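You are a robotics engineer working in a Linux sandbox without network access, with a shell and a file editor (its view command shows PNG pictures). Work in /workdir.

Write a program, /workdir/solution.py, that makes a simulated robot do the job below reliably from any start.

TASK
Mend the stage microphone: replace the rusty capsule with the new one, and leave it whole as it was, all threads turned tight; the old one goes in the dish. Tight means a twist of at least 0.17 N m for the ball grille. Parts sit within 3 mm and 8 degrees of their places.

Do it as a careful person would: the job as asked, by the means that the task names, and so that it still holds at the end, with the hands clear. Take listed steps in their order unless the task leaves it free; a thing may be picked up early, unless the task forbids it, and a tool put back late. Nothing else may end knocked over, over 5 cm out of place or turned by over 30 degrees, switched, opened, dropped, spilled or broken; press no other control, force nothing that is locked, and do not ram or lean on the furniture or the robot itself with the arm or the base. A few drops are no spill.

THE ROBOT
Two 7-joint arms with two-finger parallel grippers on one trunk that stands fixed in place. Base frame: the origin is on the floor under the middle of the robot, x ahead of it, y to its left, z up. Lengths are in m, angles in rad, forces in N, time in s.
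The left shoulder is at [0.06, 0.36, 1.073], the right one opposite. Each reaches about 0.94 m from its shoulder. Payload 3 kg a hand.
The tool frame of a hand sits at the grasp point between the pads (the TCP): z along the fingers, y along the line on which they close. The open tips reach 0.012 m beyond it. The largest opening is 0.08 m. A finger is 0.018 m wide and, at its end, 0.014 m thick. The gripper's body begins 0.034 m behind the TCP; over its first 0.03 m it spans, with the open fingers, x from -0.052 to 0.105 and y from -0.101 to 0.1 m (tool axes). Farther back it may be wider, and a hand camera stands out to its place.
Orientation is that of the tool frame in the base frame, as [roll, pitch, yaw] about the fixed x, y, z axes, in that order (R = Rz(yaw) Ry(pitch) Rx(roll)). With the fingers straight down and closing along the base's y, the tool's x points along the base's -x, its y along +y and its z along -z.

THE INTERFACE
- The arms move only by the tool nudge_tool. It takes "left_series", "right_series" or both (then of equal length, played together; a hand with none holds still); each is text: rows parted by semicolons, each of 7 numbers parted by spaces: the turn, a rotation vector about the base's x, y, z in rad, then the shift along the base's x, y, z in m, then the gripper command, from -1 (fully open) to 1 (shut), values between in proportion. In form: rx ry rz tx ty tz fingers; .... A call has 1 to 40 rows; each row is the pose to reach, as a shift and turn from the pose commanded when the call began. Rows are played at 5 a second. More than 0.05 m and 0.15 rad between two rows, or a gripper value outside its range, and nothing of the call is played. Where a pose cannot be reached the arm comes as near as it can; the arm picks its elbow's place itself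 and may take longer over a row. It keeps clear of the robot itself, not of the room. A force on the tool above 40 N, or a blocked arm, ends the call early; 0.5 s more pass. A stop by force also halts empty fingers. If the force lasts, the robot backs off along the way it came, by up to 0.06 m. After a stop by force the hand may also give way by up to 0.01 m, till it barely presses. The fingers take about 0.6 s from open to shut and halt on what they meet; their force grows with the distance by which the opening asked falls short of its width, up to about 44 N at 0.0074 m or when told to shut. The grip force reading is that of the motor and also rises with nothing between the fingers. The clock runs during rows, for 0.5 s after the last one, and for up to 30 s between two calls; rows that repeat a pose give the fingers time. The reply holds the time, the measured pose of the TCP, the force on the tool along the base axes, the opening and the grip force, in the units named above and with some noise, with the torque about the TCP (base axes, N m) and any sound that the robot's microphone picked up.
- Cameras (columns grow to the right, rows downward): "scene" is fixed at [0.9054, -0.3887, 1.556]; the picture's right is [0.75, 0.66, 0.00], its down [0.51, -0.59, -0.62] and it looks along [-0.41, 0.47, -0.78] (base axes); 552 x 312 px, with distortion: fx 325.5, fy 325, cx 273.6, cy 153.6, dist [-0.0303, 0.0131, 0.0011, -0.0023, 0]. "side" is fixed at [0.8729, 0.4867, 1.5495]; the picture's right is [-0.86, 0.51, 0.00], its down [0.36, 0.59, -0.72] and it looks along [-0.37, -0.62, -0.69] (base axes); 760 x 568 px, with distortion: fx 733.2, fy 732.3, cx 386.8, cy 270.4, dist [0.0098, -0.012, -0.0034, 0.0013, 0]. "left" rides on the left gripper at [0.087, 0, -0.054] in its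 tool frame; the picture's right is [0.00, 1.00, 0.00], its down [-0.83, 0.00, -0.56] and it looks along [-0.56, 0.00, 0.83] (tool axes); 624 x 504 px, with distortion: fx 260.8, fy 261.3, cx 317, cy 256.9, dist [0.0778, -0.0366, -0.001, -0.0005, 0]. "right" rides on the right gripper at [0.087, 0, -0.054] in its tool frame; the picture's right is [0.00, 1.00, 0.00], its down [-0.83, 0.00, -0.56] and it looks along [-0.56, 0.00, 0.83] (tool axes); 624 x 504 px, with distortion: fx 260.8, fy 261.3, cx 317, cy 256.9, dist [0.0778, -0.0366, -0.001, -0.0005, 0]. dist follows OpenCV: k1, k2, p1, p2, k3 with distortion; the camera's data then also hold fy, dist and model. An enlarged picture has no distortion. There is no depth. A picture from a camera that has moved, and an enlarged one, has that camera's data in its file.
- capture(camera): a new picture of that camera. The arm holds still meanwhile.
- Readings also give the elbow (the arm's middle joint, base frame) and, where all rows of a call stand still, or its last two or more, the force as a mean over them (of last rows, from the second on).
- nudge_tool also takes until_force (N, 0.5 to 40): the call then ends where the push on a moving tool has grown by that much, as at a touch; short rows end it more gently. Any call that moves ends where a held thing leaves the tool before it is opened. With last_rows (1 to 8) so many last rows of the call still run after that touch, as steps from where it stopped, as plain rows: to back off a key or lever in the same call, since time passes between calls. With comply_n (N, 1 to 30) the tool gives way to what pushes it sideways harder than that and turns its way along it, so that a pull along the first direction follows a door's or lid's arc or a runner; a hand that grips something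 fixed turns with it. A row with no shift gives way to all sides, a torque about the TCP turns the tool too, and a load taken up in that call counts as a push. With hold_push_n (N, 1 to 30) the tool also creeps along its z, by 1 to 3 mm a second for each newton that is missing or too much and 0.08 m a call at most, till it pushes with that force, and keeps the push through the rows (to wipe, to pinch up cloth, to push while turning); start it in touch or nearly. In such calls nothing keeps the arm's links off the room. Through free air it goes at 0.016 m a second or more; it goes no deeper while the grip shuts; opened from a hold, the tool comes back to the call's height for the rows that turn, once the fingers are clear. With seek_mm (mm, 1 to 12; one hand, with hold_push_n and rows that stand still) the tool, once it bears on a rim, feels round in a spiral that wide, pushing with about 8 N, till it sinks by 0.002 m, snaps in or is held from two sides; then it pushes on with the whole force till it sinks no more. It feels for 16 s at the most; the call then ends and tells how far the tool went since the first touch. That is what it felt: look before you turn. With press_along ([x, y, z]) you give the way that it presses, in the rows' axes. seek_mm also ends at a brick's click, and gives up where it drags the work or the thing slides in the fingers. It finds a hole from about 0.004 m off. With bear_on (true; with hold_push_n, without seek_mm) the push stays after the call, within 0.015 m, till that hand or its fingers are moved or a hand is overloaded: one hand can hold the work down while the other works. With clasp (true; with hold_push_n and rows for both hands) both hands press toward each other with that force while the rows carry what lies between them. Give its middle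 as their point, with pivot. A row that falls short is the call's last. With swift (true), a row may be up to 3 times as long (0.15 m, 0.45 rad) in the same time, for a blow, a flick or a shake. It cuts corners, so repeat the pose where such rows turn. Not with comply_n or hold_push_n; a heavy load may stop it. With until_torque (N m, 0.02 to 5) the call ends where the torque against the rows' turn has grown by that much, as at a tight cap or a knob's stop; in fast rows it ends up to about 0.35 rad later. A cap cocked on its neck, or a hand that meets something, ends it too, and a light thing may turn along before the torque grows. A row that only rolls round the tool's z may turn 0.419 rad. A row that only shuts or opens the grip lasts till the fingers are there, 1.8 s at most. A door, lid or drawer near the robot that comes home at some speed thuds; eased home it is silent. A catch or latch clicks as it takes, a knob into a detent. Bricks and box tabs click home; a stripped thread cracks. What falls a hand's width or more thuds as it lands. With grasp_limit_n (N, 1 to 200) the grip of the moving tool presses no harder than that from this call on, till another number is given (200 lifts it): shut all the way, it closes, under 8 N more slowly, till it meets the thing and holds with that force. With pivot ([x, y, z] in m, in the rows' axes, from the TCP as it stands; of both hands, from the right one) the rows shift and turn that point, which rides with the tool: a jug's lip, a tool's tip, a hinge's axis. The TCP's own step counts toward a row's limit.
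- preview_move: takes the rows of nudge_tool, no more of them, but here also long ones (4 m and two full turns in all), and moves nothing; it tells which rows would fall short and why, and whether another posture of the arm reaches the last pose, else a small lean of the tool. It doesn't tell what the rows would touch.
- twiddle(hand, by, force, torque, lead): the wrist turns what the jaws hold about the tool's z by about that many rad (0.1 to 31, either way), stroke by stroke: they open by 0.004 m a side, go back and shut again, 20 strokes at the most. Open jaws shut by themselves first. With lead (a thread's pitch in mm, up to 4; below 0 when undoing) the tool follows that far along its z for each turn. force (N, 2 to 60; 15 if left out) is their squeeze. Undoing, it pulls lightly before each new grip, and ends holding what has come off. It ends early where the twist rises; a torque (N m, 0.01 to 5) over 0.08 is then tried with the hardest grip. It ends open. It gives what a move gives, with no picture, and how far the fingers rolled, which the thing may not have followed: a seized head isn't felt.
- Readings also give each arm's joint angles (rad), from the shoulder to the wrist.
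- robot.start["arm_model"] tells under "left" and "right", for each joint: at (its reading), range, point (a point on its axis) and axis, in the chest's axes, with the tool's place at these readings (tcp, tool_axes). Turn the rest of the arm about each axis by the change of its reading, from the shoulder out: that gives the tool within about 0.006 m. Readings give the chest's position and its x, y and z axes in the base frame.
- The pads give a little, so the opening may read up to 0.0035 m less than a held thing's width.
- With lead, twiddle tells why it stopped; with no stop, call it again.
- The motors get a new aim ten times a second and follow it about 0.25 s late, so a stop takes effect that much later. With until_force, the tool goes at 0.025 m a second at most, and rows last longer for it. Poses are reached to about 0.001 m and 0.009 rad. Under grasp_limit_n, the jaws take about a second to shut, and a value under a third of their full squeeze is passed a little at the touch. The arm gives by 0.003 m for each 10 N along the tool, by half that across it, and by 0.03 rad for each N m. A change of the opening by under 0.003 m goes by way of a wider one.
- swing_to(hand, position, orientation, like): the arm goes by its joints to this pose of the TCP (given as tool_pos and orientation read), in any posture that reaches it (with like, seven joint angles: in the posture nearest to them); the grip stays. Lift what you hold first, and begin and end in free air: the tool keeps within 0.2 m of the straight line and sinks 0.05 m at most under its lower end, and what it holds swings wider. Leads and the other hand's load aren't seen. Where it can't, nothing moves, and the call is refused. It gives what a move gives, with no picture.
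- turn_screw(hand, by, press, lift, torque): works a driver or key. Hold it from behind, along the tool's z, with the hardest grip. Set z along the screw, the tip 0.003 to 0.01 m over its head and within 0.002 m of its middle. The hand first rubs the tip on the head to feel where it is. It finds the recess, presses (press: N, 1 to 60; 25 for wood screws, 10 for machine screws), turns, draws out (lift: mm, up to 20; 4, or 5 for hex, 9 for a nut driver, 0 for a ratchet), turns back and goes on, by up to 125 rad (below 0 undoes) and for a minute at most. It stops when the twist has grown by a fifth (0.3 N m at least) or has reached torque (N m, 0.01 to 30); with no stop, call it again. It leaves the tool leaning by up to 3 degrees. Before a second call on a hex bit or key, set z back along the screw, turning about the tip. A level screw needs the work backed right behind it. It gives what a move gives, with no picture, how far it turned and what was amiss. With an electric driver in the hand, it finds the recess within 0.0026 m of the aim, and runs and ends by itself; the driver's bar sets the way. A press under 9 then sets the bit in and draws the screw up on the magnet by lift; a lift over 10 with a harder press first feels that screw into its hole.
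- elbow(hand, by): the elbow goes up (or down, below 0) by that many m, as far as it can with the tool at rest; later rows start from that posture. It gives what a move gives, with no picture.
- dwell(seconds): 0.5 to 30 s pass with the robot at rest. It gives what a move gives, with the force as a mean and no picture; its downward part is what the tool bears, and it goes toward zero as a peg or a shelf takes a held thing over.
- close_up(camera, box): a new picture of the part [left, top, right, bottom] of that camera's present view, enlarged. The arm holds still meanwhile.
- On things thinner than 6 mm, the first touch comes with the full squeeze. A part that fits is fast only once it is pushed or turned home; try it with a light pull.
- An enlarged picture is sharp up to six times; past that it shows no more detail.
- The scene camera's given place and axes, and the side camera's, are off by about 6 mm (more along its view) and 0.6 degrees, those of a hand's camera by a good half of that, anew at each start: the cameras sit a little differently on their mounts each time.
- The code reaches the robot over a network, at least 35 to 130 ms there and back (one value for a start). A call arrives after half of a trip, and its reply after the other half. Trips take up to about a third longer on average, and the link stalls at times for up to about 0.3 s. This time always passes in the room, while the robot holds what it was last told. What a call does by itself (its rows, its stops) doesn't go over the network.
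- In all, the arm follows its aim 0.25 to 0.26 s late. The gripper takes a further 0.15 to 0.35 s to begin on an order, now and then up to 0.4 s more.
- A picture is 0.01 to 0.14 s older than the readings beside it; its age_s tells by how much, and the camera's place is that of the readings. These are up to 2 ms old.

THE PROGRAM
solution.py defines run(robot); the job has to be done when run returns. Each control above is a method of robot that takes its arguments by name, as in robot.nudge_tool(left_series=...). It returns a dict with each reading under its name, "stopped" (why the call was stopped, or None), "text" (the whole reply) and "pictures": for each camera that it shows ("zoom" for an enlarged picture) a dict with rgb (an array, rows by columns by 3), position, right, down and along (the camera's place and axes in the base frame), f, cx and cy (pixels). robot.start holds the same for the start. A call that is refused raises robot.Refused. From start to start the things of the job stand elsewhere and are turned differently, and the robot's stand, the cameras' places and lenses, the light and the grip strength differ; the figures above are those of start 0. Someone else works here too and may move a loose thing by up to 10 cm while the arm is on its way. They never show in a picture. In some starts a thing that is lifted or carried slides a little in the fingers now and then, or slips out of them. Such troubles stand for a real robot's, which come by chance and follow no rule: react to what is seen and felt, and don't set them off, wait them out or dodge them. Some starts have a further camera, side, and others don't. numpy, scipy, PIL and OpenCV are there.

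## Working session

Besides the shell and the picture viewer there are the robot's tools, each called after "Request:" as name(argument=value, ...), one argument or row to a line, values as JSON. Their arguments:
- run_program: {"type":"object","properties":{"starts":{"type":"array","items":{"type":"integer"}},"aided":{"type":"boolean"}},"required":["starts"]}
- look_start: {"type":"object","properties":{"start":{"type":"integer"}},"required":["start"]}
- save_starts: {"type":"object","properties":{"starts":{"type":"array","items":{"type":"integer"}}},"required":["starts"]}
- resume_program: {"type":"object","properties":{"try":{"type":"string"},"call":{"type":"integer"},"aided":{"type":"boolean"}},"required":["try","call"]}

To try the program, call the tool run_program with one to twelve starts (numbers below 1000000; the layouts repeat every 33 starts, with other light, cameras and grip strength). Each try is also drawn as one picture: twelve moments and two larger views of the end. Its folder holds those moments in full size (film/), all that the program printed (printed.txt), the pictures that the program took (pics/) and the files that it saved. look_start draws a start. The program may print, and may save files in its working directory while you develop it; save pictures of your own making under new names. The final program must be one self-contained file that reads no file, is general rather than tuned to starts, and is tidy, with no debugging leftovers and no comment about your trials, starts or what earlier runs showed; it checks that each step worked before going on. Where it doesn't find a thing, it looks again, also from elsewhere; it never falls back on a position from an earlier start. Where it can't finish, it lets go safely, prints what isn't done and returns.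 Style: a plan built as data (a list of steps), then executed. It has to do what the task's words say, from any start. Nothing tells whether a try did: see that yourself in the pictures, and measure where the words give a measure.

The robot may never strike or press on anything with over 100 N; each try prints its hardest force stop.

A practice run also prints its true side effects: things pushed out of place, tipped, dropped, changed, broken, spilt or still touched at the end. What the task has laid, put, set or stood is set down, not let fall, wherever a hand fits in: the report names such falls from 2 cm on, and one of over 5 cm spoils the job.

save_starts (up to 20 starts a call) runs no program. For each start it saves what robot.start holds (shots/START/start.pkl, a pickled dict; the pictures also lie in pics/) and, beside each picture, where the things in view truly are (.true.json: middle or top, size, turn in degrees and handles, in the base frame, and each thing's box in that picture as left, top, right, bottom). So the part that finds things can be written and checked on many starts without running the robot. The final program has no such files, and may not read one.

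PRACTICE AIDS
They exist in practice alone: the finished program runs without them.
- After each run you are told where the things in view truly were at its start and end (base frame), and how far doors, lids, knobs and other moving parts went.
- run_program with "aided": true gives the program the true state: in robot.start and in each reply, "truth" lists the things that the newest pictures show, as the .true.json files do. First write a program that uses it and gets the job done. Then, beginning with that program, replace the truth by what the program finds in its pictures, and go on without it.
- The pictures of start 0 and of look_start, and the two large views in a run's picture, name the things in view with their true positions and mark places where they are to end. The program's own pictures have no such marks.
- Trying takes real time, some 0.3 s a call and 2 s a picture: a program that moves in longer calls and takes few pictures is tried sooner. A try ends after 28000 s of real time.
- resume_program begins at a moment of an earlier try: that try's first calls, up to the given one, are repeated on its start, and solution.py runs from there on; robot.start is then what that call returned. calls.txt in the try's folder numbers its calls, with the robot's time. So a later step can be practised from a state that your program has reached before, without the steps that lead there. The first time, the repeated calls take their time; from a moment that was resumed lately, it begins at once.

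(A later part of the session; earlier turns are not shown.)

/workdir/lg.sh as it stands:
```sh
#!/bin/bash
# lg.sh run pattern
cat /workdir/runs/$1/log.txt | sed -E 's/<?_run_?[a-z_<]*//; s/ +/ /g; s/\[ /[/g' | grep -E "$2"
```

Request:
run_program(
  starts=[0,1,2,3,4,5],
  aided=true,
)

```text
start 0: the program ran to its end; ended at 203 s after 117 calls; force stops 0; side effects: none; picture: runs/014_start0/film.png
truly, at the start (base frame, m): stage microphone handle middle [0.649, 0.092, 0.82], turned -50.0 degrees; new capsule middle [0.778, 0.054, 0.766], turned -133.0 degrees; ball grille middle [0.649, 0.092, 0.907], turned -50.0 degrees; scrap top [0.702, -0.112, 0.754], turned -97.0 degrees; marker middle [0.808, 0.298, 0.757], turned -86.0 degrees; drive middle [0.868, 0.39, 0.808], turned -90.0 degrees; charger switch middle [0.857, 0.236, 0.78], turned to -12.0 degrees (shut -12.0, open 12.0); drive middle [0.91, 0.39, 0.808], turned -90.0 degrees
truly, at the end (base frame, m): stage microphone handle middle [0.65, 0.091, 0.82], turned -47.0 degrees; new capsule middle [0.65, 0.091, 0.897], turned 32.0 degrees; foam liner middle [0.611, 0.34, 0.764], turned -62.0 degrees; ball grille middle [0.61, 0.241, 0.777], turned -134.0 degrees; rusty capsule middle [0.704, -0.115, 0.77], turned -49.0 degrees; scrap top [0.702, -0.112, 0.754], turned -97.0 degrees; battery middle [0.85, 0.1, 0.757], turned -104.0 degrees; dish middle [0.702, -0.112, 0.761], turned -97.0 degrees; battery middle [0.86, 0.133, 0.757], turned -82.0 degrees; tin lid middle [0.85, -0.04, 0.778], turned -90.0 degrees; charger switch middle [0.857, 0.236, 0.78], turned to -12.0 degrees (shut -12.0, open 12.0); pick tin middle [0.85, -0.04, 0.765], turned -90.0 degrees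; marker middle [0.808, 0.298, 0.757], turned -86.0 degrees; battery middle [0.901, 0.051, 0.757], turned -66.0 degrees; battery charger middle [0.893, 0.21, 0.765], turned -90.0 degrees; guitar pick middle [0.819, -0.119, 0.751], turned -90.0 degrees
truly, parts that move: charger switch turns from -12 (shut) to 12 (open) degrees: -12 at the start, -12 to -12 on the way, -12 at the end; second spring contact slides from 0 (shut) to 4 (open) mm: -0 at the start, -0 to -0 on the way, -0 at the end; first spring contact slides from 0 (shut) to 4 (open) mm: -0 at the start, -0 to -0 on the way, -0 at the end; top drawer unit drawer slides from 0 (shut) to 405 (open) mm: 0 at the start, 0 to 0 on the way, 0 at the end; copy button slides from 0 (shut) to 2 (open) mm: -0 at the start, -0 to -0 on the way, -0 at the end
#101 While trying to plug the new capsule in: the new capsule does not sit in its place.
#109 While trying to plug the new capsule in: the new capsule does not sit in its place.
#117 While trying to plug the new capsule in: the new capsule does not sit in its place.
#117 Not done: plug the new capsule in; put the liner back; put the grille back; screw the grille tight; draw back and check the dish.

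start 1: the program ran to its end; ended at 228 s after 125 calls; force stops 0; side effects: sm rusty is still touched; picture: runs/014_start1/film.png
truly, at the start (base frame, m): stage microphone handle middle [0.785, 0.199, 0.82], turned -117.0 degrees; new capsule middle [0.786, 0.039, 0.766], turned -22.0 degrees; ball grille middle [0.785, 0.199, 0.907], turned -117.0 degrees; scrap top [0.84, -0.095, 0.754], turned -90.0 degrees
truly, at the end (base frame, m): stage microphone handle middle [0.785, 0.2, 0.82], turned -113.0 degrees; new capsule middle [0.786, 0.039, 0.766], turned -22.0 degrees; foam liner middle [0.752, 0.45, 0.764], turned -82.0 degrees; ball grille middle [0.751, 0.35, 0.777], turned 179.0 degrees; rusty capsule middle [0.852, -0.092, 0.794], turned -147.0 degrees; scrap top [0.84, -0.095, 0.754], turned -90.0 degrees; dish middle [0.84, -0.095, 0.761], turned -90.0 degrees; guitar pick middle [0.969, -0.069, 0.751], turned -90.0 degrees; guitar pick middle [1.013, -0.115, 0.751], turned -40.0 degrees; tin lid middle [1.0, 0.01, 0.778], turned -90.0 degrees; pick tin middle [1.0, 0.01, 0.765], turned -90.0 degrees; guitar pick middle [1.059, -0.071, 0.751], turned 10.0 degrees; battery middle [1.051, 0.101, 0.757], turned -66.0 degrees; battery middle [1.0, 0.15, 0.757], turned -104.0 degrees; battery middle [1.01, 0.183, 0.757], turned -82.0 degrees; carafe middle [1.18, -0.09, 0.875], turned -90.0 degrees
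truly, parts that move: charger switch turns from -12 (shut) to 12 (open) degrees: -12 at the start, -12 to -12 on the way, -12 at the end; second spring contact slides from 0 (shut) to 4 (open) mm: -0 at the start, -0 to -0 on the way, -0 at the end; first spring contact slides from 0 (shut) to 4 (open) mm: -0 at the start, -0 to -0 on the way, -0 at the end; top drawer unit drawer slides from 0 (shut) to 405 (open) mm: 0 at the start, 0 to 0 on the way, 0 at the end; dock switch turns from -12 (shut) to 12 (open) degrees: -12 at the start, -12 to -12 on the way, -12 at the end
#85 While trying to put the rusty capsule in the dish: the rusty capsule is not where it was.
#114 While trying to put the rusty capsule in the dish: something is in the way of the rusty capsule.
#125 While trying to put the rusty capsule in the dish: the rusty capsule can't be made out between the fingers.
#125 Not done: put the rusty capsule in the dish; plug the new capsule in; put the liner back; put the grille back; screw the grille tight; draw back and check the dish.

start 2: the program ran to its end; ended at 127 s after 67 calls; force stops 0; side effects: sm grille on the floor; picture: runs/014_start2/film.png
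truly, at the start (base frame, m): stage microphone handle middle [0.775, 0.316, 0.82], turned -123.0 degrees; new capsule middle [0.854, 0.106, 0.766], turned 109.0 degrees; ball grille middle [0.775, 0.316, 0.907], turned -123.0 degrees; scrap top [0.679, 0.06, 0.754], turned 154.0 degrees; dish middle [0.679, 0.06, 0.761], turned 154.0 degrees
truly, at the end (base frame, m): stage microphone handle middle [0.773, 0.316, 0.82], turned -109.0 degrees; new capsule middle [0.854, 0.106, 0.766], turned 109.0 degrees; foam liner middle [0.696, 0.445, 0.764], turned -74.0 degrees; ball grille middle [0.51, 0.197, 0.057], turned -53.0 degrees; rusty capsule middle [0.773, 0.316, 0.896], turned -104.0 degrees; scrap top [0.679, 0.06, 0.754], turned 154.0 degrees
truly, parts that move: charger switch turns from -12 (shut) to 12 (open) degrees: -12 at the start, -12 to -12 on the way, -12 at the end; first spring contact slides from 0 (shut) to 4 (open) mm: -0 at the start, -0 to -0 on the way, -0 at the end; second spring contact slides from 0 (shut) to 4 (open) mm: -0 at the start, -0 to -0 on the way, -0 at the end; copy button slides from 0 (shut) to 2 (open) mm: -0 at the start, -0 to -0 on the way, -0 at the end
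#60 While trying to set the grille aside: the left arm did not get to its goal.
#66 While trying to set the grille aside: the ball grille can't be made out between the fingers.
#67 While trying to set the grille aside: the ball grille has slipped out of the fingers.
#67 Not done: set the grille aside; set the liner aside; put the rusty capsule in the dish; plug the new capsule in; put the liner back; put the grille back; screw the grille tight; draw back and check the dish.

start 3: the program ran to its end; ended at 204 s after 119 calls; force stops 0; side effects: sm capsule is still touched; picture: runs/014_start3/film.png
truly, at the start (base frame, m): stage microphone handle middle [0.773, 0.223, 0.82], turned -57.0 degrees; new capsule middle [0.73, 0.085, 0.766], turned 48.0 degrees; ball grille middle [0.773, 0.223, 0.907], turned -57.0 degrees; scrap top [0.79, -0.045, 0.754], turned -90.0 degrees
truly, at the end (base frame, m): stage microphone handle middle [0.775, 0.225, 0.82], turned -51.0 degrees; new capsule middle [0.775, 0.223, 0.915], turned 85.0 degrees; foam liner middle [0.805, 0.372, 0.764], turned -103.0 degrees; ball grille middle [0.705, 0.361, 0.777], turned -126.0 degrees; rusty capsule middle [0.77, -0.036, 0.77], turned -66.0 degrees; scrap top [0.79, -0.045, 0.754], turned -90.0 degrees; battery middle [0.95, 0.2, 0.757], turned -104.0 degrees; battery middle [0.96, 0.233, 0.757], turned -82.0 degrees; charger switch middle [0.957, 0.336, 0.78], turned to -12.0 degrees (shut -12.0, open 12.0); second spring contact middle [0.985, 0.29, 0.776], slid to -0.0 (shut 0.0, open 0.004); marker middle [0.908, 0.398, 0.757], turned -86.0 degrees; tin lid middle [0.95, 0.06, 0.778], turned -90.0 degrees; battery charger middle [0.993,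 0.31, 0.765], turned -90.0 degrees; pick tin middle [0.95, 0.06, 0.765], turned -90.0 degrees; battery middle [1.001, 0.151, 0.757], turned -66.0 degrees; dish middle [0.79, -0.045, 0.761], turned -90.0 degrees
truly, parts that move: charger switch turns from -12 (shut) to 12 (open) degrees: -12 at the start, -12 to -12 on the way, -12 at the end; second spring contact slides from 0 (shut) to 4 (open) mm: -0 at the start, -0 to -0 on the way, -0 at the end; first spring contact slides from 0 (shut) to 4 (open) mm: -0 at the start, -0 to -0 on the way, -0 at the end; top drawer unit drawer slides from 0 (shut) to 405 (open) mm: 0 at the start, 0 to 0 on the way, 0 at the end
#95 While trying to plug the new capsule in: the new capsule did not go on.
#107 While trying to plug the new capsule in: the new capsule did not go on.
#119 While trying to plug the new capsule in: the new capsule did not go on.
#119 Not done: plug the new capsule in; put the liner back; put the grille back; screw the grille tight; draw back and check the dish.

start 4: the program ran to its end; ended at 360 s after 196 calls; force stops 0; side effects: none; picture: runs/014_start4/film.png
truly, at the start (base frame, m): stage microphone handle middle [0.793, 0.163, 0.82], turned -120.0 degrees; new capsule middle [0.713, 0.053, 0.766], turned 165.0 degrees; ball grille middle [0.793, 0.163, 0.907], turned -120.0 degrees; scrap top [0.79, -0.045, 0.754], turned -90.0 degrees
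truly, at the end (base frame, m): stage microphone handle middle [0.794, 0.162, 0.82], turned -112.0 degrees; new capsule middle [0.794, 0.162, 0.897], turned 129.0 degrees; ball grille middle [0.794, 0.162, 0.907], turned 72.0 degrees; rusty capsule middle [0.771, -0.036, 0.77], turned -114.0 degrees; scrap top [0.79, -0.045, 0.754], turned -90.0 degrees
truly, parts that move: charger switch turns from -12 (shut) to 12 (open) degrees: -12 at the start, -12 to -12 on the way, -12 at the end; second spring contact slides from 0 (shut) to 4 (open) mm: -0 at the start, -0 to -0 on the way, -0 at the end; first spring contact slides from 0 (shut) to 4 (open) mm: -0 at the start, -0 to -0 on the way, -0 at the end; top drawer unit drawer slides from 0 (shut) to 405 (open) mm: 0 at the start, 0 to 0 on the way, 0 at the end
#98 While trying to plug the new capsule in: the new capsule can't be made out between the fingers.
#107 While trying to plug the new capsule in: the new capsule can't be made out between the fingers.
#192 The ball grille was tightened with 0.31 N m.
#196 The microphone is mended, and the rusty capsule is in the dish.

start 5: the program ran to its end; ended at 246 s after 133 calls; force stops 0; side effects: sm capsule is still touched; picture: runs/014_start5/film.png
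truly, at the start (base frame, m): stage microphone handle middle [0.721, 0.093, 0.82], turned -124.0 degrees; new capsule middle [0.717, -0.04, 0.766], turned 146.0 degrees; ball grille middle [0.721, 0.093, 0.907], turned -124.0 degrees; scrap top [0.79, -0.145, 0.754], turned -90.0 degrees; dish middle [0.79, -0.145, 0.761], turned -90.0 degrees
truly, at the end (base frame, m): stage microphone handle middle [0.722, 0.096, 0.82], turned -120.0 degrees; new capsule middle [0.722, 0.095, 0.91], turned 139.0 degrees; foam liner middle [0.703, 0.344, 0.764], turned 23.0 degrees; ball grille middle [0.697, 0.245, 0.777], turned 109.0 degrees; rusty capsule middle [0.778, -0.137, 0.77], turned -35.0 degrees; scrap top [0.79, -0.145, 0.754], turned -90.0 degrees; battery middle [0.95, 0.1, 0.757], turned -104.0 degrees; battery middle [0.96, 0.133, 0.757], turned -82.0 degrees; dish middle [0.79, -0.145, 0.761], turned -90.0 degrees; tin lid middle [0.95, -0.04, 0.778], turned -90.0 degrees; charger switch middle [0.957, 0.236, 0.78], turned to -12.0 degrees (shut -12.0, open 12.0); pick tin middle [0.95, -0.04, 0.765], turned -90.0 degrees; second spring contact middle [0.985, 0.19, 0.776], slid to -0.0 (shut 0.0, open 0.004); marker middle [0.908, 0.298, 0.757], turned -86.0 degrees; battery middle [1.001, 0.051, 0.757], turned -66.0 degrees; battery charger middle [0.993, 0.21, 0.765], turned -90.0 degrees
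truly, parts that move: charger switch turns from -12 (shut) to 12 (open) degrees: -12 at the start, -12 to -12 on the way, -12 at the end; second spring contact slides from 0 (shut) to 4 (open) mm: -0 at the start, -0 to -0 on the way, -0 at the end; top drawer unit drawer slides from 0 (shut) to 405 (open) mm: 0 at the start, 0 to 0 on the way, 0 at the end; first spring contact slides from 0 (shut) to 4 (open) mm: -0 at the start, -0 to -0 on the way, -0 at the end; dock switch turns from -12 (shut) to 12 (open) degrees: -12 at the start, -12 to -12 on the way, -12 at the end
#113 While trying to plug the new capsule in: the new capsule has slipped out of the fingers.
#114 While trying to plug the new capsule in: the left arm was stopped: stopped in row 1 (left hand): the held thing left the tool; the commanded pose is now the measured one.
#133 While trying to plug the new capsule in: the new capsule did not go on.
#133 Not done: plug the new capsule in; put the liner back; put the grille back; screw the grille tight; draw back and check the dish.
```

```bash
cd /workdir; ./lg.sh 014_start2 '.' | sed -n '/#49/,$p' | grep -v "fit \|view" | cut -c1-300; echo; ./lg.sh 014_start2 ' l ' | sed -n '6,40p' | sed -E 's/q\[[^]]*\]//; s/ p\[[^]]*\]//; s/\{.*\}//' | cut -c1-170
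```

```text
 #49 t88.4 l shut<grip_grille<unscrew n1 p[775.8 317. 910.9] err[0.19 1.18 0.78] F[1.3 3.8 1.4] Mz-0.04 w0.0502 q[-0.35 0.77 0.54 1.46 -0.44 1.03 -2.99] {'grasp_limit_n': 25} MIC [776. 318. 820.] z0.75 tilt1 yaw-114.0
 #50 t91.6 l roll<unscrew n13 p[774.7 316.6 911.1] err[-0.91 0.78 0.98] F[-2.4 3.2 2.6] Mz-0.01 w0.0498 q[0.28 0.71 -0.28 1.48 0.21 0.99 1.42] MIC [774. 317. 820.] z0.75 tilt1 yaw-110.0
 >> nudge_tool stopped in row 6 (left hand): the force on the tool changed by as much as was asked; the commanded pose now lies on the row's line, as far along as the tool got
 #51 t93.5 l move<unscrew n13 p[774.4 316.6 911. ] err[-1.21 0.78 -6.12] F[-2.4 3. 0.1] Mz0.0 w0.0498 q[0.28 0.7 -0.28 1.48 0.21 0.99 1.42] {'until_force': 4} MIC [773. 317. 820.] z0.75 tilt1 yaw-110.0
 #52 t94.5 l move<unscrew n2 p[775. 316.4 911.2] err[0.3 -0.2 0.1] F[-3.1 3.7 1.7] Mz-0.01 w0.0498 q[0.28 0.71 -0.28 1.47 0.21 0.99 1.42] MIC [774. 317. 820.] z0.75 tilt1 yaw-110.0
 #53 t96.1 l open<grip_grille<unscrew n1 p[775.2 316.3 911.2] err[0.5 -0.3 0.1] F[0. 0.2 -0.8] Mz0.01 w0.068 q[0.28 0.71 -0.28 1.48 0.21 0.99 1.42] MIC [773. 317. 820.] z0.75 tilt0 yaw-110.0
 #54 t99.4 l roll<grip_grille<unscrew n13 p[775.5 315.3 910.8] err[0.67 -1.22 -0.32] F[0.1 0. 0.6] Mz0.0 w0.068 q[-0.36 0.77 0.55 1.46 -0.44 1.03 -2.99] MIC [773. 317. 820.] z0.75 tilt0 yaw-110.0
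 #55 t100.4 l move<grip_grille<unscrew n2 p[776.5 315. 910.2] err[0.66 -1.12 0.2 ] F[-0.8 0.4 -0.2] Mz-0.01 w0.068 q[-0.35 0.77 0.55 1.46 -0.44 1.03 -2.99] {'until_force': 4} MIC [773. 317. 820.] z0.75 tilt0 yaw-110.0
 #56 t102.2 l shut<grip_grille<unscrew n1 p[777.1 316.3 910.5] err[1.09 0.46 0.45] F[0.9 2.4 0.4] Mz-0.03 w0.0498 q[-0.35 0.78 0.55 1.45 -0.44 1.04 -2.99] {'grasp_limit_n': 25} MIC [773. 317. 820.] z0.75 tilt0 yaw-110.0
 #57 t105.4 l roll<unscrew n13 p[775. 313.3 911.1] err[-1.01 -2.54 1.05] F[-6.9 -1.3 2. ] Mz0.0 w0.0496 q[0.28 0.71 -0.27 1.46 0.21 1. 1.42] MIC [774. 316. 820.] z0.75 tilt1 yaw-109.0
 #58 t108.6 l move<unscrew n13 p[775.4 314.7 917.3] err[-0.61 -1.14 0.25] F[-4.1 -0.4 0.3] Mz-0.01 w0.0496 q[0.27 0.7 -0.27 1.46 0.21 1.01 1.42] {'until_force': 4} MIC [773. 316. 820.] z0.75 tilt0 yaw-109.0
 #59 t111.0 l move<lift<unscrew n9 p[776.6 314.6 963.4] err[0.59 -1.24 0.35] F[-0.3 -0.4 -0.9] Mz0.01 w0.0417 q[0.28 0.65 -0.28 1.43 0.19 1.09 1.43] [777. 315. 937.] z0.91 tilt0 yaw144.0 MIC [773. 316. 820.] z0.75 tilt0 yaw-109.0
STEP set the grille aside call 59 cpu4
 >> nudge_tool heard: thud
 #60 t114.5 l travel<set_down<set_aside n14 p[705.4 454.4 829. ] err[4.4 4.4 16. ] F[2.3 6. 28. ] Mz-0.01 w0.043 q[0.03 0.65 -0.18 1.81 0.17 0.68 0.4 ] [705. 454. 804.] z0.772 tilt9 yaw97.0 MIC [773. 316. 820.] z0.75 tilt0 yaw-109.0
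PRINT While trying to set the grille aside: the left arm did not get to its goal.
 #61 t118.3 l travel<park<survey n16 p[460.8 329.4 1202.4] err[0.9 -0.6 -0.7] F[-0.8 0.5 -0.7] Mz0.03 w0.0418 q[0.22 -0.66 -0.14 2.41 -0.03 1.14 -0.24] [468. 327. 1177.] z1.143 tilt14 yaw41.0 MIC [773. 316. 820.] z0.75 tilt0 yaw-109.0
 MEASURE search<survey new capsule [853.51 107.96 767.8 ] z751.5 tilt0.3 TRUE [854. 106. 766.] z0.75 tilt0 yaw109.0
 #65 t123.1 l travel<set_down<set_aside n16 p[690.4 202.8 813.7] err[1.4 -1.2 0.7] F[-0.2 -0.3 -1.2] Mz-0.01 w0.0418 q[0.26 0.66 -0.02 1.81 0. 0.68 0.35] [692. 203. 787.] z0.76 tilt1 yaw66.0 MIC [773. 316. 820.] z0.75 tilt0 yaw-109.0
 MEASURE measure_load<set_down<set_aside ball grille None TRUE [692. 203. 787.] z0.76 tilt1 yaw66.0
PRINT While trying to set the grille aside: the ball grille can't be made out between the fingers.
 >> nudge_tool heard: thud, thud | stopped in row 15 (left hand): the held thing left the tool; the commanded pose is now the measured one
 #67 t126.9 l travel<park<survey n16 p[480.8 317.9 1183.8] err[20.9 -12.1 -19.3] F[-0.5 1.3 1.4] Mz-0.01 w0.0244 q[0.22 -0.57 -0.12 2.4 -0.01 1.08 -0.19] MIC [773. 316. 820.] z0.75 tilt0 yaw-109.0
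PRINT While trying to set the grille aside: the ball grille has slipped out of the fingers.
PRINT Not done: set the grille aside; set the liner aside; put the rusty capsule in the dish; plug the new capsule in; put the liner back; put the grille back; screw the grille tight; draw back and check the dish.

 #17 t24.9 l travel<calibrate n14 err[0.09 0.36 0.09] F[-0.5 0. 0. ] Mz0.02 w0.08  MIC [775. 316. 820.] z0.75 tilt0 yaw-123.0
 #19 t30.8 l travel<inspect<unscrew n20 err[0.11 -0.55 -0.32] F[0. 0. 0.2] Mz-0.03 w0.08  MIC [775. 316. 820.] z0.75 tilt0 yaw-123.0
 #20 t32.6 l travel<inspect<unscrew n6 err[0.28 -0.46 0.7 ] F[-0.1 0. -0.9] Mz-0.02 w0.08  MIC [775. 316. 820.] z0.75 tilt0 yaw-123.0
 #22 t34.1 l open<grip_grille<unscrew n1 err[0.11 -0.35 0.52] F[0.6 0.3 -0.5] Mz-0.01 w0.068  MIC [775. 316. 820.] z0.75 tilt0 yaw-123.0
 #23 t36.7 l roll<grip_grille<unscrew n10 err[0.08 0.84 -0.31] F[-0.6 -0.2 0.3] Mz0.03 w0.068  MIC [775. 316. 820.] z0.75 tilt0 yaw-123.0
 #24 t40.1 l move<grip_grille<unscrew n14 err[0.86 0.18 0.3 ] F[0.3 0.1 0.2] Mz0.03 w0.068   MIC [775. 316. 820.] z0.75 tilt0 yaw-123.0
 #25 t41.8 l shut<grip_grille<unscrew n1 err[0.54 -0.57 0.03] F[0.6 -1.2 -0.1] Mz0.06 w0.0507   MIC [775. 316. 820.] z0.75 tilt0 yaw-123.0
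 #26 t43.6 l move<unscrew n6 err[0.41 -0.42 4.52] F[-3.9 -0.3 9. ] Mz-0.03 w0.0507  MIC [775. 316. 820.] z0.75 tilt0 yaw-123.0
 #27 t46.4 l roll<unscrew n11 err[0.01 0.68 4.02] F[1.6 0.9 6.8] Mz-0.05 w0.0499  MIC [775. 316. 820.] z0.75 tilt0 yaw-123.0
 #28 t47.8 l move<unscrew n4 err[0.1 0. 0. ] F[0.7 -0.2 0.2] Mz-0.06 w0.0499  MIC [775. 316. 820.] z0.75 tilt0 yaw-123.0
 #29 t50.8 l roll<unscrew n12 err[0.48 -2.5 1. ] F[2.5 -4. 0.3] Mz0.01 w0.0499  MIC [777. 315. 820.] z0.75 tilt0 yaw-119.0
 #30 t52.7 l move<unscrew n13 err[0.28 -2.3 -5.9 ] F[2.4 -2.7 0.4] Mz0.0 w0.0499   MIC [777. 315. 820.] z0.75 tilt1 yaw-119.0
 #31 t53.7 l move<unscrew n2 err[-0.2 0.2 0.1] F[2.2 -3.5 -0.4] Mz-0.01 w0.0499  MIC [777. 315. 820.] z0.75 tilt1 yaw-119.0
 #32 t54.7 l open<grip_grille<unscrew n1 err[-0.6 2.3 0.2] F[-0.3 0.1 0.2] Mz0.02 w0.0678  MIC [778. 315. 820.] z0.75 tilt0 yaw-119.0
 #33 t57.9 l roll<grip_grille<unscrew n13 err[-0.65 1.73 -0.35] F[1.1 -0.2 -0.1] Mz-0.01 w0.0678  MIC [778. 315. 820.] z0.75 tilt0 yaw-119.0
 #34 t58.9 l move<grip_grille<unscrew n2 err[0.06 1.08 0.3 ] F[0.3 0. 0.7] Mz-0.01 w0.0678   MIC [778. 315. 820.] z0.75 tilt0 yaw-119.0
 #35 t60.7 l shut<grip_grille<unscrew n1 err[-0.56 -1.09 0.03] F[-2.3 -2.4 0.8] Mz0.03 w0.0508   MIC [778. 315. 820.] z0.75 tilt0 yaw-119.0
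 #36 t63.9 l roll<unscrew n13 err[0.74 0.21 1.33] F[4.8 -2.4 0.3] Mz-0.03 w0.0497  MIC [777. 315. 820.] z0.75 tilt0 yaw-119.0
 #37 t65.9 l move<unscrew n13 err[0.54 0.31 -5.48] F[2.2 -1.1 -0.2] Mz-0.03 w0.0497   MIC [777. 315. 820.] z0.75 tilt1 yaw-119.0
 #38 t66.9 l move<unscrew n2 err[-0.6 0.4 0.2] F[3.9 -1.5 -0.6] Mz-0.04 w0.0497  MIC [777. 316. 820.] z0.75 tilt1 yaw-119.0
 #39 t68.1 l open<grip_grille<unscrew n1 err[-0.8 1.4 0.4] F[0.1 0.6 0.3] Mz0.03 w0.0677  MIC [778. 315. 820.] z0.75 tilt0 yaw-119.0
 #40 t71.3 l roll<grip_grille<unscrew n13 err[-0.8 0.85 -0.7 ] F[0.5 -0.2 -0.1] Mz0.0 w0.0677  MIC [778. 315. 820.] z0.75 tilt0 yaw-119.0
 #41 t72.3 l move<grip_grille<unscrew n2 err[0.36 0.28 0.3 ] F[-0.5 0. -1.2] Mz0.0 w0.0677   MIC [778. 315. 820.] z0.75 tilt0 yaw-119.0
 #42 t74.5 l shut<grip_grille<unscrew n1 err[-0.53 -0.69 0.62] F[1.5 -1.7 0.1] Mz0.04 w0.0499   MIC [778. 315. 820.] z0.75 tilt0 yaw-119.0
 #43 t77.7 l roll<unscrew n13 err[-0.13 3.41 1.62] F[-0.7 4.1 2.8] Mz-0.01 w0.0497  MIC [776. 319. 820.] z0.75 tilt1 yaw-115.0
 #44 t79.7 l move<unscrew n13 err[0.37 4.71 -5.67] F[3.4 1.5 -0.2] Mz0.0 w0.0497   MIC [776. 319. 820.] z0.75 tilt0 yaw-114.0
 #45 t80.7 l move<unscrew n2 err[0.4 1.1 -0.2] F[2.4 2.3 -2.1] Mz0.0 w0.0497  MIC [776. 319. 820.] z0.75 tilt0 yaw-114.0
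 #46 t82.4 l open<grip_grille<unscrew n1 err[0.5 1.4 -0.2] F[-0.8 0.2 -0.6] Mz0.02 w0.068  MIC [776. 319. 820.] z0.75 tilt0 yaw-114.0
 #47 t85.6 l roll<grip_grille<unscrew n13 err[-1.72 -1.45 0.05] F[0. -0.4 -0.8] Mz-0.02 w0.068  MIC [776. 319. 820.] z0.75 tilt0 yaw-114.0
 #48 t86.6 l move<grip_grille<unscrew n2 err[-0.94 -1.22 0.5 ] F[-0.6 -0.5 -0.5] Mz0.02 w0.068   MIC [776. 319. 820.] z0.75 tilt0 yaw-114.0
 #49 t88.4 l shut<grip_grille<unscrew n1 err[0.19 1.18 0.78] F[1.3 3.8 1.4] Mz-0.04 w0.0502   MIC [776. 318. 820.] z0.75 tilt1 yaw-114.0
 #50 t91.6 l roll<unscrew n13 err[-0.91 0.78 0.98] F[-2.4 3.2 2.6] Mz-0.01 w0.0498  MIC [774. 317. 820.] z0.75 tilt1 yaw-110.0
 #51 t93.5 l move<unscrew n13 err[-1.21 0.78 -6.12] F[-2.4 3. 0.1] Mz0.0 w0.0498   MIC [773. 317. 820.] z0.75 tilt1 yaw-110.0
 #52 t94.5 l move<unscrew n2 err[0.3 -0.2 0.1] F[-3.1 3.7 1.7] Mz-0.01 w0.0498  MIC [774. 317. 820.] z0.75 tilt1 yaw-110.0
 #53 t96.1 l open<grip_grille<unscrew n1 err[0.5 -0.3 0.1] F[0. 0.2 -0.8] Mz0.01 w0.068  MIC [773. 317. 820.] z0.75 tilt0 yaw-110.0
```

```bash
cd /workdir; for s in 0 1 3 4 5; do echo start $s; ./lg.sh 014_start$s ' l roll<(unscrew|screw_tight) n[0-9][0-9]' | sed -E 's/ p\[[^]]*\]//; s/\{.*\}//; s/z0.75//' | cut -c1-190; done; ./lg.sh 014_start5 '.' | sed -n '/STEP plug/,$p' | grep -v "fit \|view" | sed -E 's/q\[[^]]*\]//; s/\{.*\}//; s/MIC.*//' | cut -c1-190
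```

```text
start 0
 #26 t43.8 l roll<unscrew n11 err[0.2 0.45 4.75] F[1.9 4.2 8.2] Mz-0.02 w0.0507 q[-0.05 0.55 0.53 1.82 -0.36 0.86 -2.47] MIC [649. 92. 820.]  tilt0 yaw-50.0
 #28 t48.1 l roll<unscrew n12 err[-0.5 -0.2 0.7] F[2.4 1.3 2.8] Mz0.04 w0.0507 q[0.58 0.49 -0.17 1.83 0.1 0.84 1.49] MIC [649. 92. 820.]  tilt0 yaw-50.0
 #35 t61.1 l roll<unscrew n13 err[0.18 0.78 0.75] F[-1.2 0.3 3.2] Mz0.03 w0.0502 q[0.56 0.48 -0.14 1.83 0.08 0.83 1.44] MIC [649. 92. 820.]  tilt0 yaw-50.0
 #42 t73.8 l roll<unscrew n13 err[-0.87 -1.37 0.23] F[-3.6 -0.6 0.5] Mz0.03 w0.0499 q[0.54 0.49 -0.12 1.83 0.08 0.84 1.43] MIC [648. 91. 820.]  tilt0 yaw-49.0
 #49 t86.2 l roll<unscrew n13 err[1.66 -0.24 0.3 ] F[0.7 -3.6 -0.4] Mz-0.02 w0.0496 q[0.53 0.49 -0.11 1.82 0.07 0.83 1.42] MIC [650. 91. 820.]  tilt0 yaw-47.0
start 1
 #26 t44.6 l roll<unscrew n11 err[-0.3 -1.41 4.6 ] F[-6.3 -2. 8.7] Mz-0.04 w0.0497 q[-0.1 0.83 0.46 1.31 -0.38 1.07 -2.48] MIC [785. 198. 820.]  tilt0 yaw-116.0
 #28 t48.9 l roll<unscrew n12 err[0.9 1. 0.9] F[2.7 -0.9 -0.3] Mz0.01 w0.0497 q[0.4 0.8 -0.26 1.31 0.21 1.06 1.48] MIC [785. 198. 820.]  tilt0 yaw-116.0
 #35 t62.1 l roll<unscrew n13 err[0.85 0.54 0.79] F[-0.2 0.4 2.3] Mz0.01 w0.0499 q[0.39 0.8 -0.24 1.31 0.2 1.05 1.44] MIC [785. 198. 820.]  tilt0 yaw-116.0
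 #42 t74.2 l roll<unscrew n13 err[0.3 -0.61 1.4 ] F[3.1 -3.8 1.2] Mz0.06 w0.05 q[0.39 0.8 -0.24 1.31 0.19 1.06 1.44] MIC [785. 198. 820.]  tilt0 yaw-116.0
 #49 t87.2 l roll<unscrew n13 err[0.4 1.14 0.35] F[0.2 3.2 0.4] Mz0.02 w0.0498 q[0.39 0.8 -0.24 1.31 0.19 1.06 1.45] MIC [785. 200. 820.]  tilt0 yaw-113.0
start 3
 #26 t44.4 l roll<unscrew n11 err[0.03 0.53 4.63] F[-0.5 2.4 8.3] Mz-0.02 w0.0499 q[-0.19 0.79 0.51 1.41 -0.41 1.04 -2.45] MIC [773. 223. 820.]  tilt0 yaw-57.0
 #28 t48.8 l roll<unscrew n12 err[-0.6 -1.5 0.87] F[-6.3 -1.2 2.8] Mz-0.03 w0.0496 q[0.36 0.73 -0.22 1.42 0.18 1. 1.47] MIC [773. 222. 820.]  tilt0 yaw-56.0
 #35 t61.5 l roll<unscrew n13 err[-0.53 -1.73 0.75] F[0.5 -4.5 0.9] Mz0.0 w0.0499 q[0.36 0.73 -0.22 1.42 0.17 1.01 1.43] MIC [774. 222. 820.]  tilt0 yaw-55.0
 #42 t75.1 l roll<unscrew n13 err[0.35 -0.8 1.55] F[0.9 -3. 2.1] Mz0.1 w0.05 q[0.36 0.74 -0.22 1.41 0.18 1.01 1.43] MIC [774. 222. 820.]  tilt0 yaw-55.0
 #49 t89.7 l roll<unscrew n13 err[1.25 2.97 1.8 ] F[3.5 2.9 1.9] Mz-0.01 w0.0502 q[0.36 0.73 -0.23 1.42 0.18 1.01 1.43] MIC [775. 225. 820.]  tilt0 yaw-51.0
start 4
 #25 t46.6 l roll<unscrew n11 err[1.21 -1.13 2.55] F[2.4 -4.8 3.2] Mz-0.03 w0.0494 q[-0.01 0.9 0.42 1.19 -0.36 1.12 -2.49] MIC [795. 164. 820.]  tilt0 yaw-116.0
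 #27 t50.9 l roll<unscrew n12 err[0.8 1.2 0.7] F[2.3 0.9 -0.2] Mz-0.02 w0.0494 q[0.44 0.88 -0.27 1.19 0.24 1.11 1.5 ] MIC [795. 164. 820.]  tilt0 yaw-116.0
 #34 t65.0 l roll<unscrew n13 err[0.87 2.61 1.23] F[3.2 3.5 1.2] Mz0.01 w0.0497 q[0.42 0.86 -0.25 1.2 0.21 1.1 1.47] MIC [794. 166. 820.]  tilt0 yaw-114.0
 #41 t79.4 l roll<unscrew n14 err[-1.22 0.92 1.1 ] F[-2.6 5.1 2.3] Mz-0.05 w0.0502 q[0.42 0.86 -0.24 1.21 0.2 1.1 1.46] MIC [791. 165. 821.] z0.749 tilt1 yaw-110.0
 #48 t94.3 l roll<unscrew n14 err[-1.12 -4.13 0.43] F[-5. -1.9 2. ] Mz0.03 w0.0495 q[0.42 0.86 -0.23 1.2 0.2 1.1 1.47] MIC [791. 163. 820.]  tilt1 yaw-104.0
 #55 t109.1 l roll<unscrew n14 err[0.08 -0.71 1.45] F[-5.1 -2.7 3.2] Mz-0.01 w0.0494 q[0.41 0.87 -0.23 1.18 0.19 1.12 1.48] MIC [792. 165. 821.] z0.749 tilt2 yaw-104.0
 #162 t296.4 l roll<screw_tight n22 err[-0.28 -0.71 -1.1 ] F[2.1 -0.8 4.3] Mz0.0 w0.0499 q[-0.14 0.94 0.63 1.21 -0.55 1.15 -3.12]  MIC [790. 163. 820.]  tilt0 yaw-104.0
 #167 t309.4 l roll<screw_tight n22 err[-0.95 -0.46 -2.83] F[-4. -1.1 6.6] Mz-0.01 w0.0512 q[-0.14 0.95 0.64 1.2 -0.56 1.16 -3.34]  MIC [790. 163. 820.]  tilt0 yaw-104.0
 #172 t322.4 l roll<screw_tight n22 err[-0.3 -0.43 -2.2 ] F[-4.7 -0.3 4.5] Mz0.0 w0.0495 q[-0.14 0.95 0.63 1.2 -0.55 1.16 -3.35]  MIC [791. 163. 820.]  tilt1 yaw-104.0
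 #177 t334.5 l roll<screw_tight n22 err[-1.18 -0.81 -3.13] F[-3.1 3. 0.8] Mz-0.09 w0.05 q[0.03 0.87 0.35 1.21 -0.29 1.1 -1.67]  MIC [789. 164. 820.]  tilt0 yaw-102.0
start 5
 #25 t44.5 l roll<unscrew n11 err[-0.03 -1.02 4.9 ] F[-5.6 -0.6 7.6] Mz0.01 w0.0497 q[-0.01 0.74 0.51 1.49 -0.4 1.01 -2.46] MIC [721. 93. 820.]  tilt0 yaw-124.0
 #27 t48.8 l roll<unscrew n12 err[-0.2 0. 0.7] F[-0.4 -0.7 0.8] Mz0.05 w0.0497 q[0.55 0.69 -0.21 1.5 0.16 0.98 1.46] MIC [721. 93. 820.]  tilt0 yaw-124.0
 #34 t61.3 l roll<unscrew n13 err[-0.78 -1.8 0.7 ] F[0.2 -2.4 1.1] Mz0.01 w0.05 q[0.54 0.68 -0.2 1.5 0.14 0.97 1.42] MIC [721. 93. 820.]  tilt0 yaw-124.0
 #41 t74.3 l roll<unscrew n13 err[0.02 -1.22 0.4 ] F[2.4 -5. 0. ] Mz-0.05 w0.05 q[0.53 0.68 -0.18 1.5 0.14 0.96 1.42] MIC [722. 94. 820.]  tilt0 yaw-123.0
 #48 t88.2 l roll<unscrew n13 err[0.87 1.95 0.83] F[1.7 1.1 0.2] Mz0.0 w0.0502 q[0.52 0.68 -0.17 1.5 0.13 0.97 1.42] MIC [722. 96. 820.]  tilt0 yaw-120.0
 #55 t101.2 l roll<unscrew n13 err[1.37 0.48 0.23] F[3.9 1.2 0.5] Mz0.05 w0.0498 q[0.52 0.68 -0.17 1.5 0.13 0.97 1.43] MIC [722. 96. 820.]  tilt0 yaw-120.0
STEP plug the new capsule in call 106 cpu8
 #107 t203.8 l open<pick<fetch<mount n1 p[777.2 -135.8 828. ] err[0.14 0.2 0.09] F[0.9 0.2 0.7] Mz-0.02 w0.0401  
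 #108 t208.4 l travel<inspect<pick<fetch<mount n20 p[741.1 -78.6 995.2] err[-0.75 -0.34 0.2 ] F[-0.1 0.5 0.1] Mz-0.04 w0.0401  
 #109 t212.1 l travel<inspect<pick<fetch<mount n16 p[715. -37.6 836.4] err[-1.01 -1.65 -0.08] F[0. 0.7 -0.5] Mz0.01 w0.0401  
 MEASURE inspect<pick<fetch<mount new capsule [717.53 -40.02 769.58] z753.3 tilt0.4 TRUE [717. -40. 766.] z0.75 tilt0 yaw146.0
 #111 t215.5 l move<pick<fetch<mount n13 p[717. -39.7 779.1] err[-0.51 0.3 -0.18] F[0.3 0.3 -0.4] Mz-0.03 w0.0401   
 #112 t216.7 l shut<pick<fetch<mount n1 p[717.1 -39.7 779.2] err[-0.28 0.23 -0.03] F[0.7 -0.7 -0.3] Mz-0.04 w0.023   
 #113 t218.2 l move<lift<pick<fetch<mount n5 p[717.3 -39.5 798.9] err[-0.01 0.37 -0.33] F[0.1 0.5 0.4] Mz0.01 w0.0001  
PRINT While trying to plug the new capsule in: the new capsule has slipped out of the fingers.
 >> nudge_tool stopped in row 1 (left hand): the held thing left the tool; the commanded pose is now the measured one
 #114 t219.0 l travel<park<survey n20 p[717.8 -39.1 801. ] err[257.9 -369.2 -402.1] F[0.7 0.2 1. ] Mz-0.02 w0.0001  
PRINT While trying to plug the new capsule in: the left arm was stopped: stopped in row 1 (left hand): the held thing left the tool; the commanded pose is now the measured one.
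 #115 t223.5 l travel<park<survey n20 p[459.4 330.6 1200.6] err[-0.5 0.5 -2.5] F[1.1 0. -0.7] Mz-0.01 w0.0001  
 MEASURE search<survey new capsule [709.8 -41.6 766.58] z750.3 tilt1.0 TRUE [710. -48. 766.] z0.75 tilt0 yaw133.0
 MEASURE search<survey rusty capsule [784.34 -141.5 767.48] z751.2 tilt1.6 TRUE [778. -137. 770.] z0.754 tilt0 yaw-35.0
 MEASURE search<survey foam liner [703.14 345.29 766.04] z751.5 tilt0.3 TRUE [703. 344. 764.] z0.75 tilt0 yaw23.0
 MEASURE search<survey ball grille [696.46 246.53 778.87] z751.9 tilt0.5 TRUE [697. 245. 777.] z0.75 tilt0 yaw109.0
 #122 t226.6 l open<pick<fetch<mount n1 p[459.6 330.5 1200.6] err[-0.18 0.28 -1.88] F[-0.1 -0.3 -0.3] Mz-0.01 w0.04  
 #123 t231.0 l travel<inspect<pick<fetch<mount n19 p[708.2 -42.9 836.9] err[-0.92 -0.26 0.84] F[-0.4 -0.4 -0.7] Mz0.02 w0.04  
 MEASURE inspect<pick<fetch<mount new capsule [710.35 -47.37 769.96] z753.7 tilt0.5 TRUE [710. -48. 766.] z0.75 tilt0 yaw133.0
 #125 t234.4 l move<pick<fetch<mount n13 p[710.8 -48. 778.5] err[0.48 -0.65 -1.16] F[0.3 -0.4 0.1] Mz-0.02 w0.04   
 #126 t235.6 l shut<pick<fetch<mount n1 p[710.8 -47.9 778.3] err[0.36 -0.39 -1.07] F[0.1 0.6 -0.4] Mz0.01 w0.023   
 #127 t237.2 l move<lift<pick<fetch<mount n5 p[710.2 -47.7 797.8] err[-0.33 -0.09 -1.3 ] F[-0.4 0.4 -0.3] Mz0.0 w0.023  [709. -47. 786.] z0.77 tilt0 yaw133.0 
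 #128 t240.0 l travel<inspect<mount n11 p[721.6 96.7 973.9] err[-1.37 -0.52 -0.09] F[-0.5 -0.4 -0.9] Mz0.03 w0.023  [721. 97. 962.] z0.946 tilt1 yaw139.0 
 MEASURE inspect<mount brass socket [722.77 96.56 891.93] z891.9 tilt0.0 TRUE [722. 96. 820.] z0.75 tilt0 yaw-120.0
 MEASURE measure_load<mount new capsule [721.74 97.6 965.41] z949.1 tilt1.3 TRUE [721. 97. 962.] z0.945 tilt1 yaw139.0
 #131 t241.9 l move<mount n5 p[722.4 95.8 917.8] err[-0.23 -0.05 -0.01] F[-0.4 0.4 -0.1] Mz-0.02 w0.023  [721. 96. 906.] z0.889 tilt1 yaw139.0 
 >> nudge_tool stopped in row 10 (left hand): the force on the tool changed by as much as was asked; the commanded pose now lies on the row's line, as far along as the tool got
 #132 t244.5 l move<mount n13 p[722.8 96.2 908.3] err[0.17 0.35 7.49] F[0. 0.4 1.3] Mz0.0 w0.023   [722. 96. 897.] z0.88 tilt1 yaw139.0 
 #133 t245.9 l move<mount n4 p[722.3 94.7 921.6] err[-0.33 -1.15 -0.21] F[0. -0.6 -0.2] Mz0.03 w0.023  [722. 95. 910.] z0.893 tilt1 yaw139.0 
PRINT While trying to plug the new capsule in: the new capsule did not go on.
PRINT Not done: plug the new capsule in; put the liner back; put the grille back; screw the grille tight; draw back and check the dish.
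```

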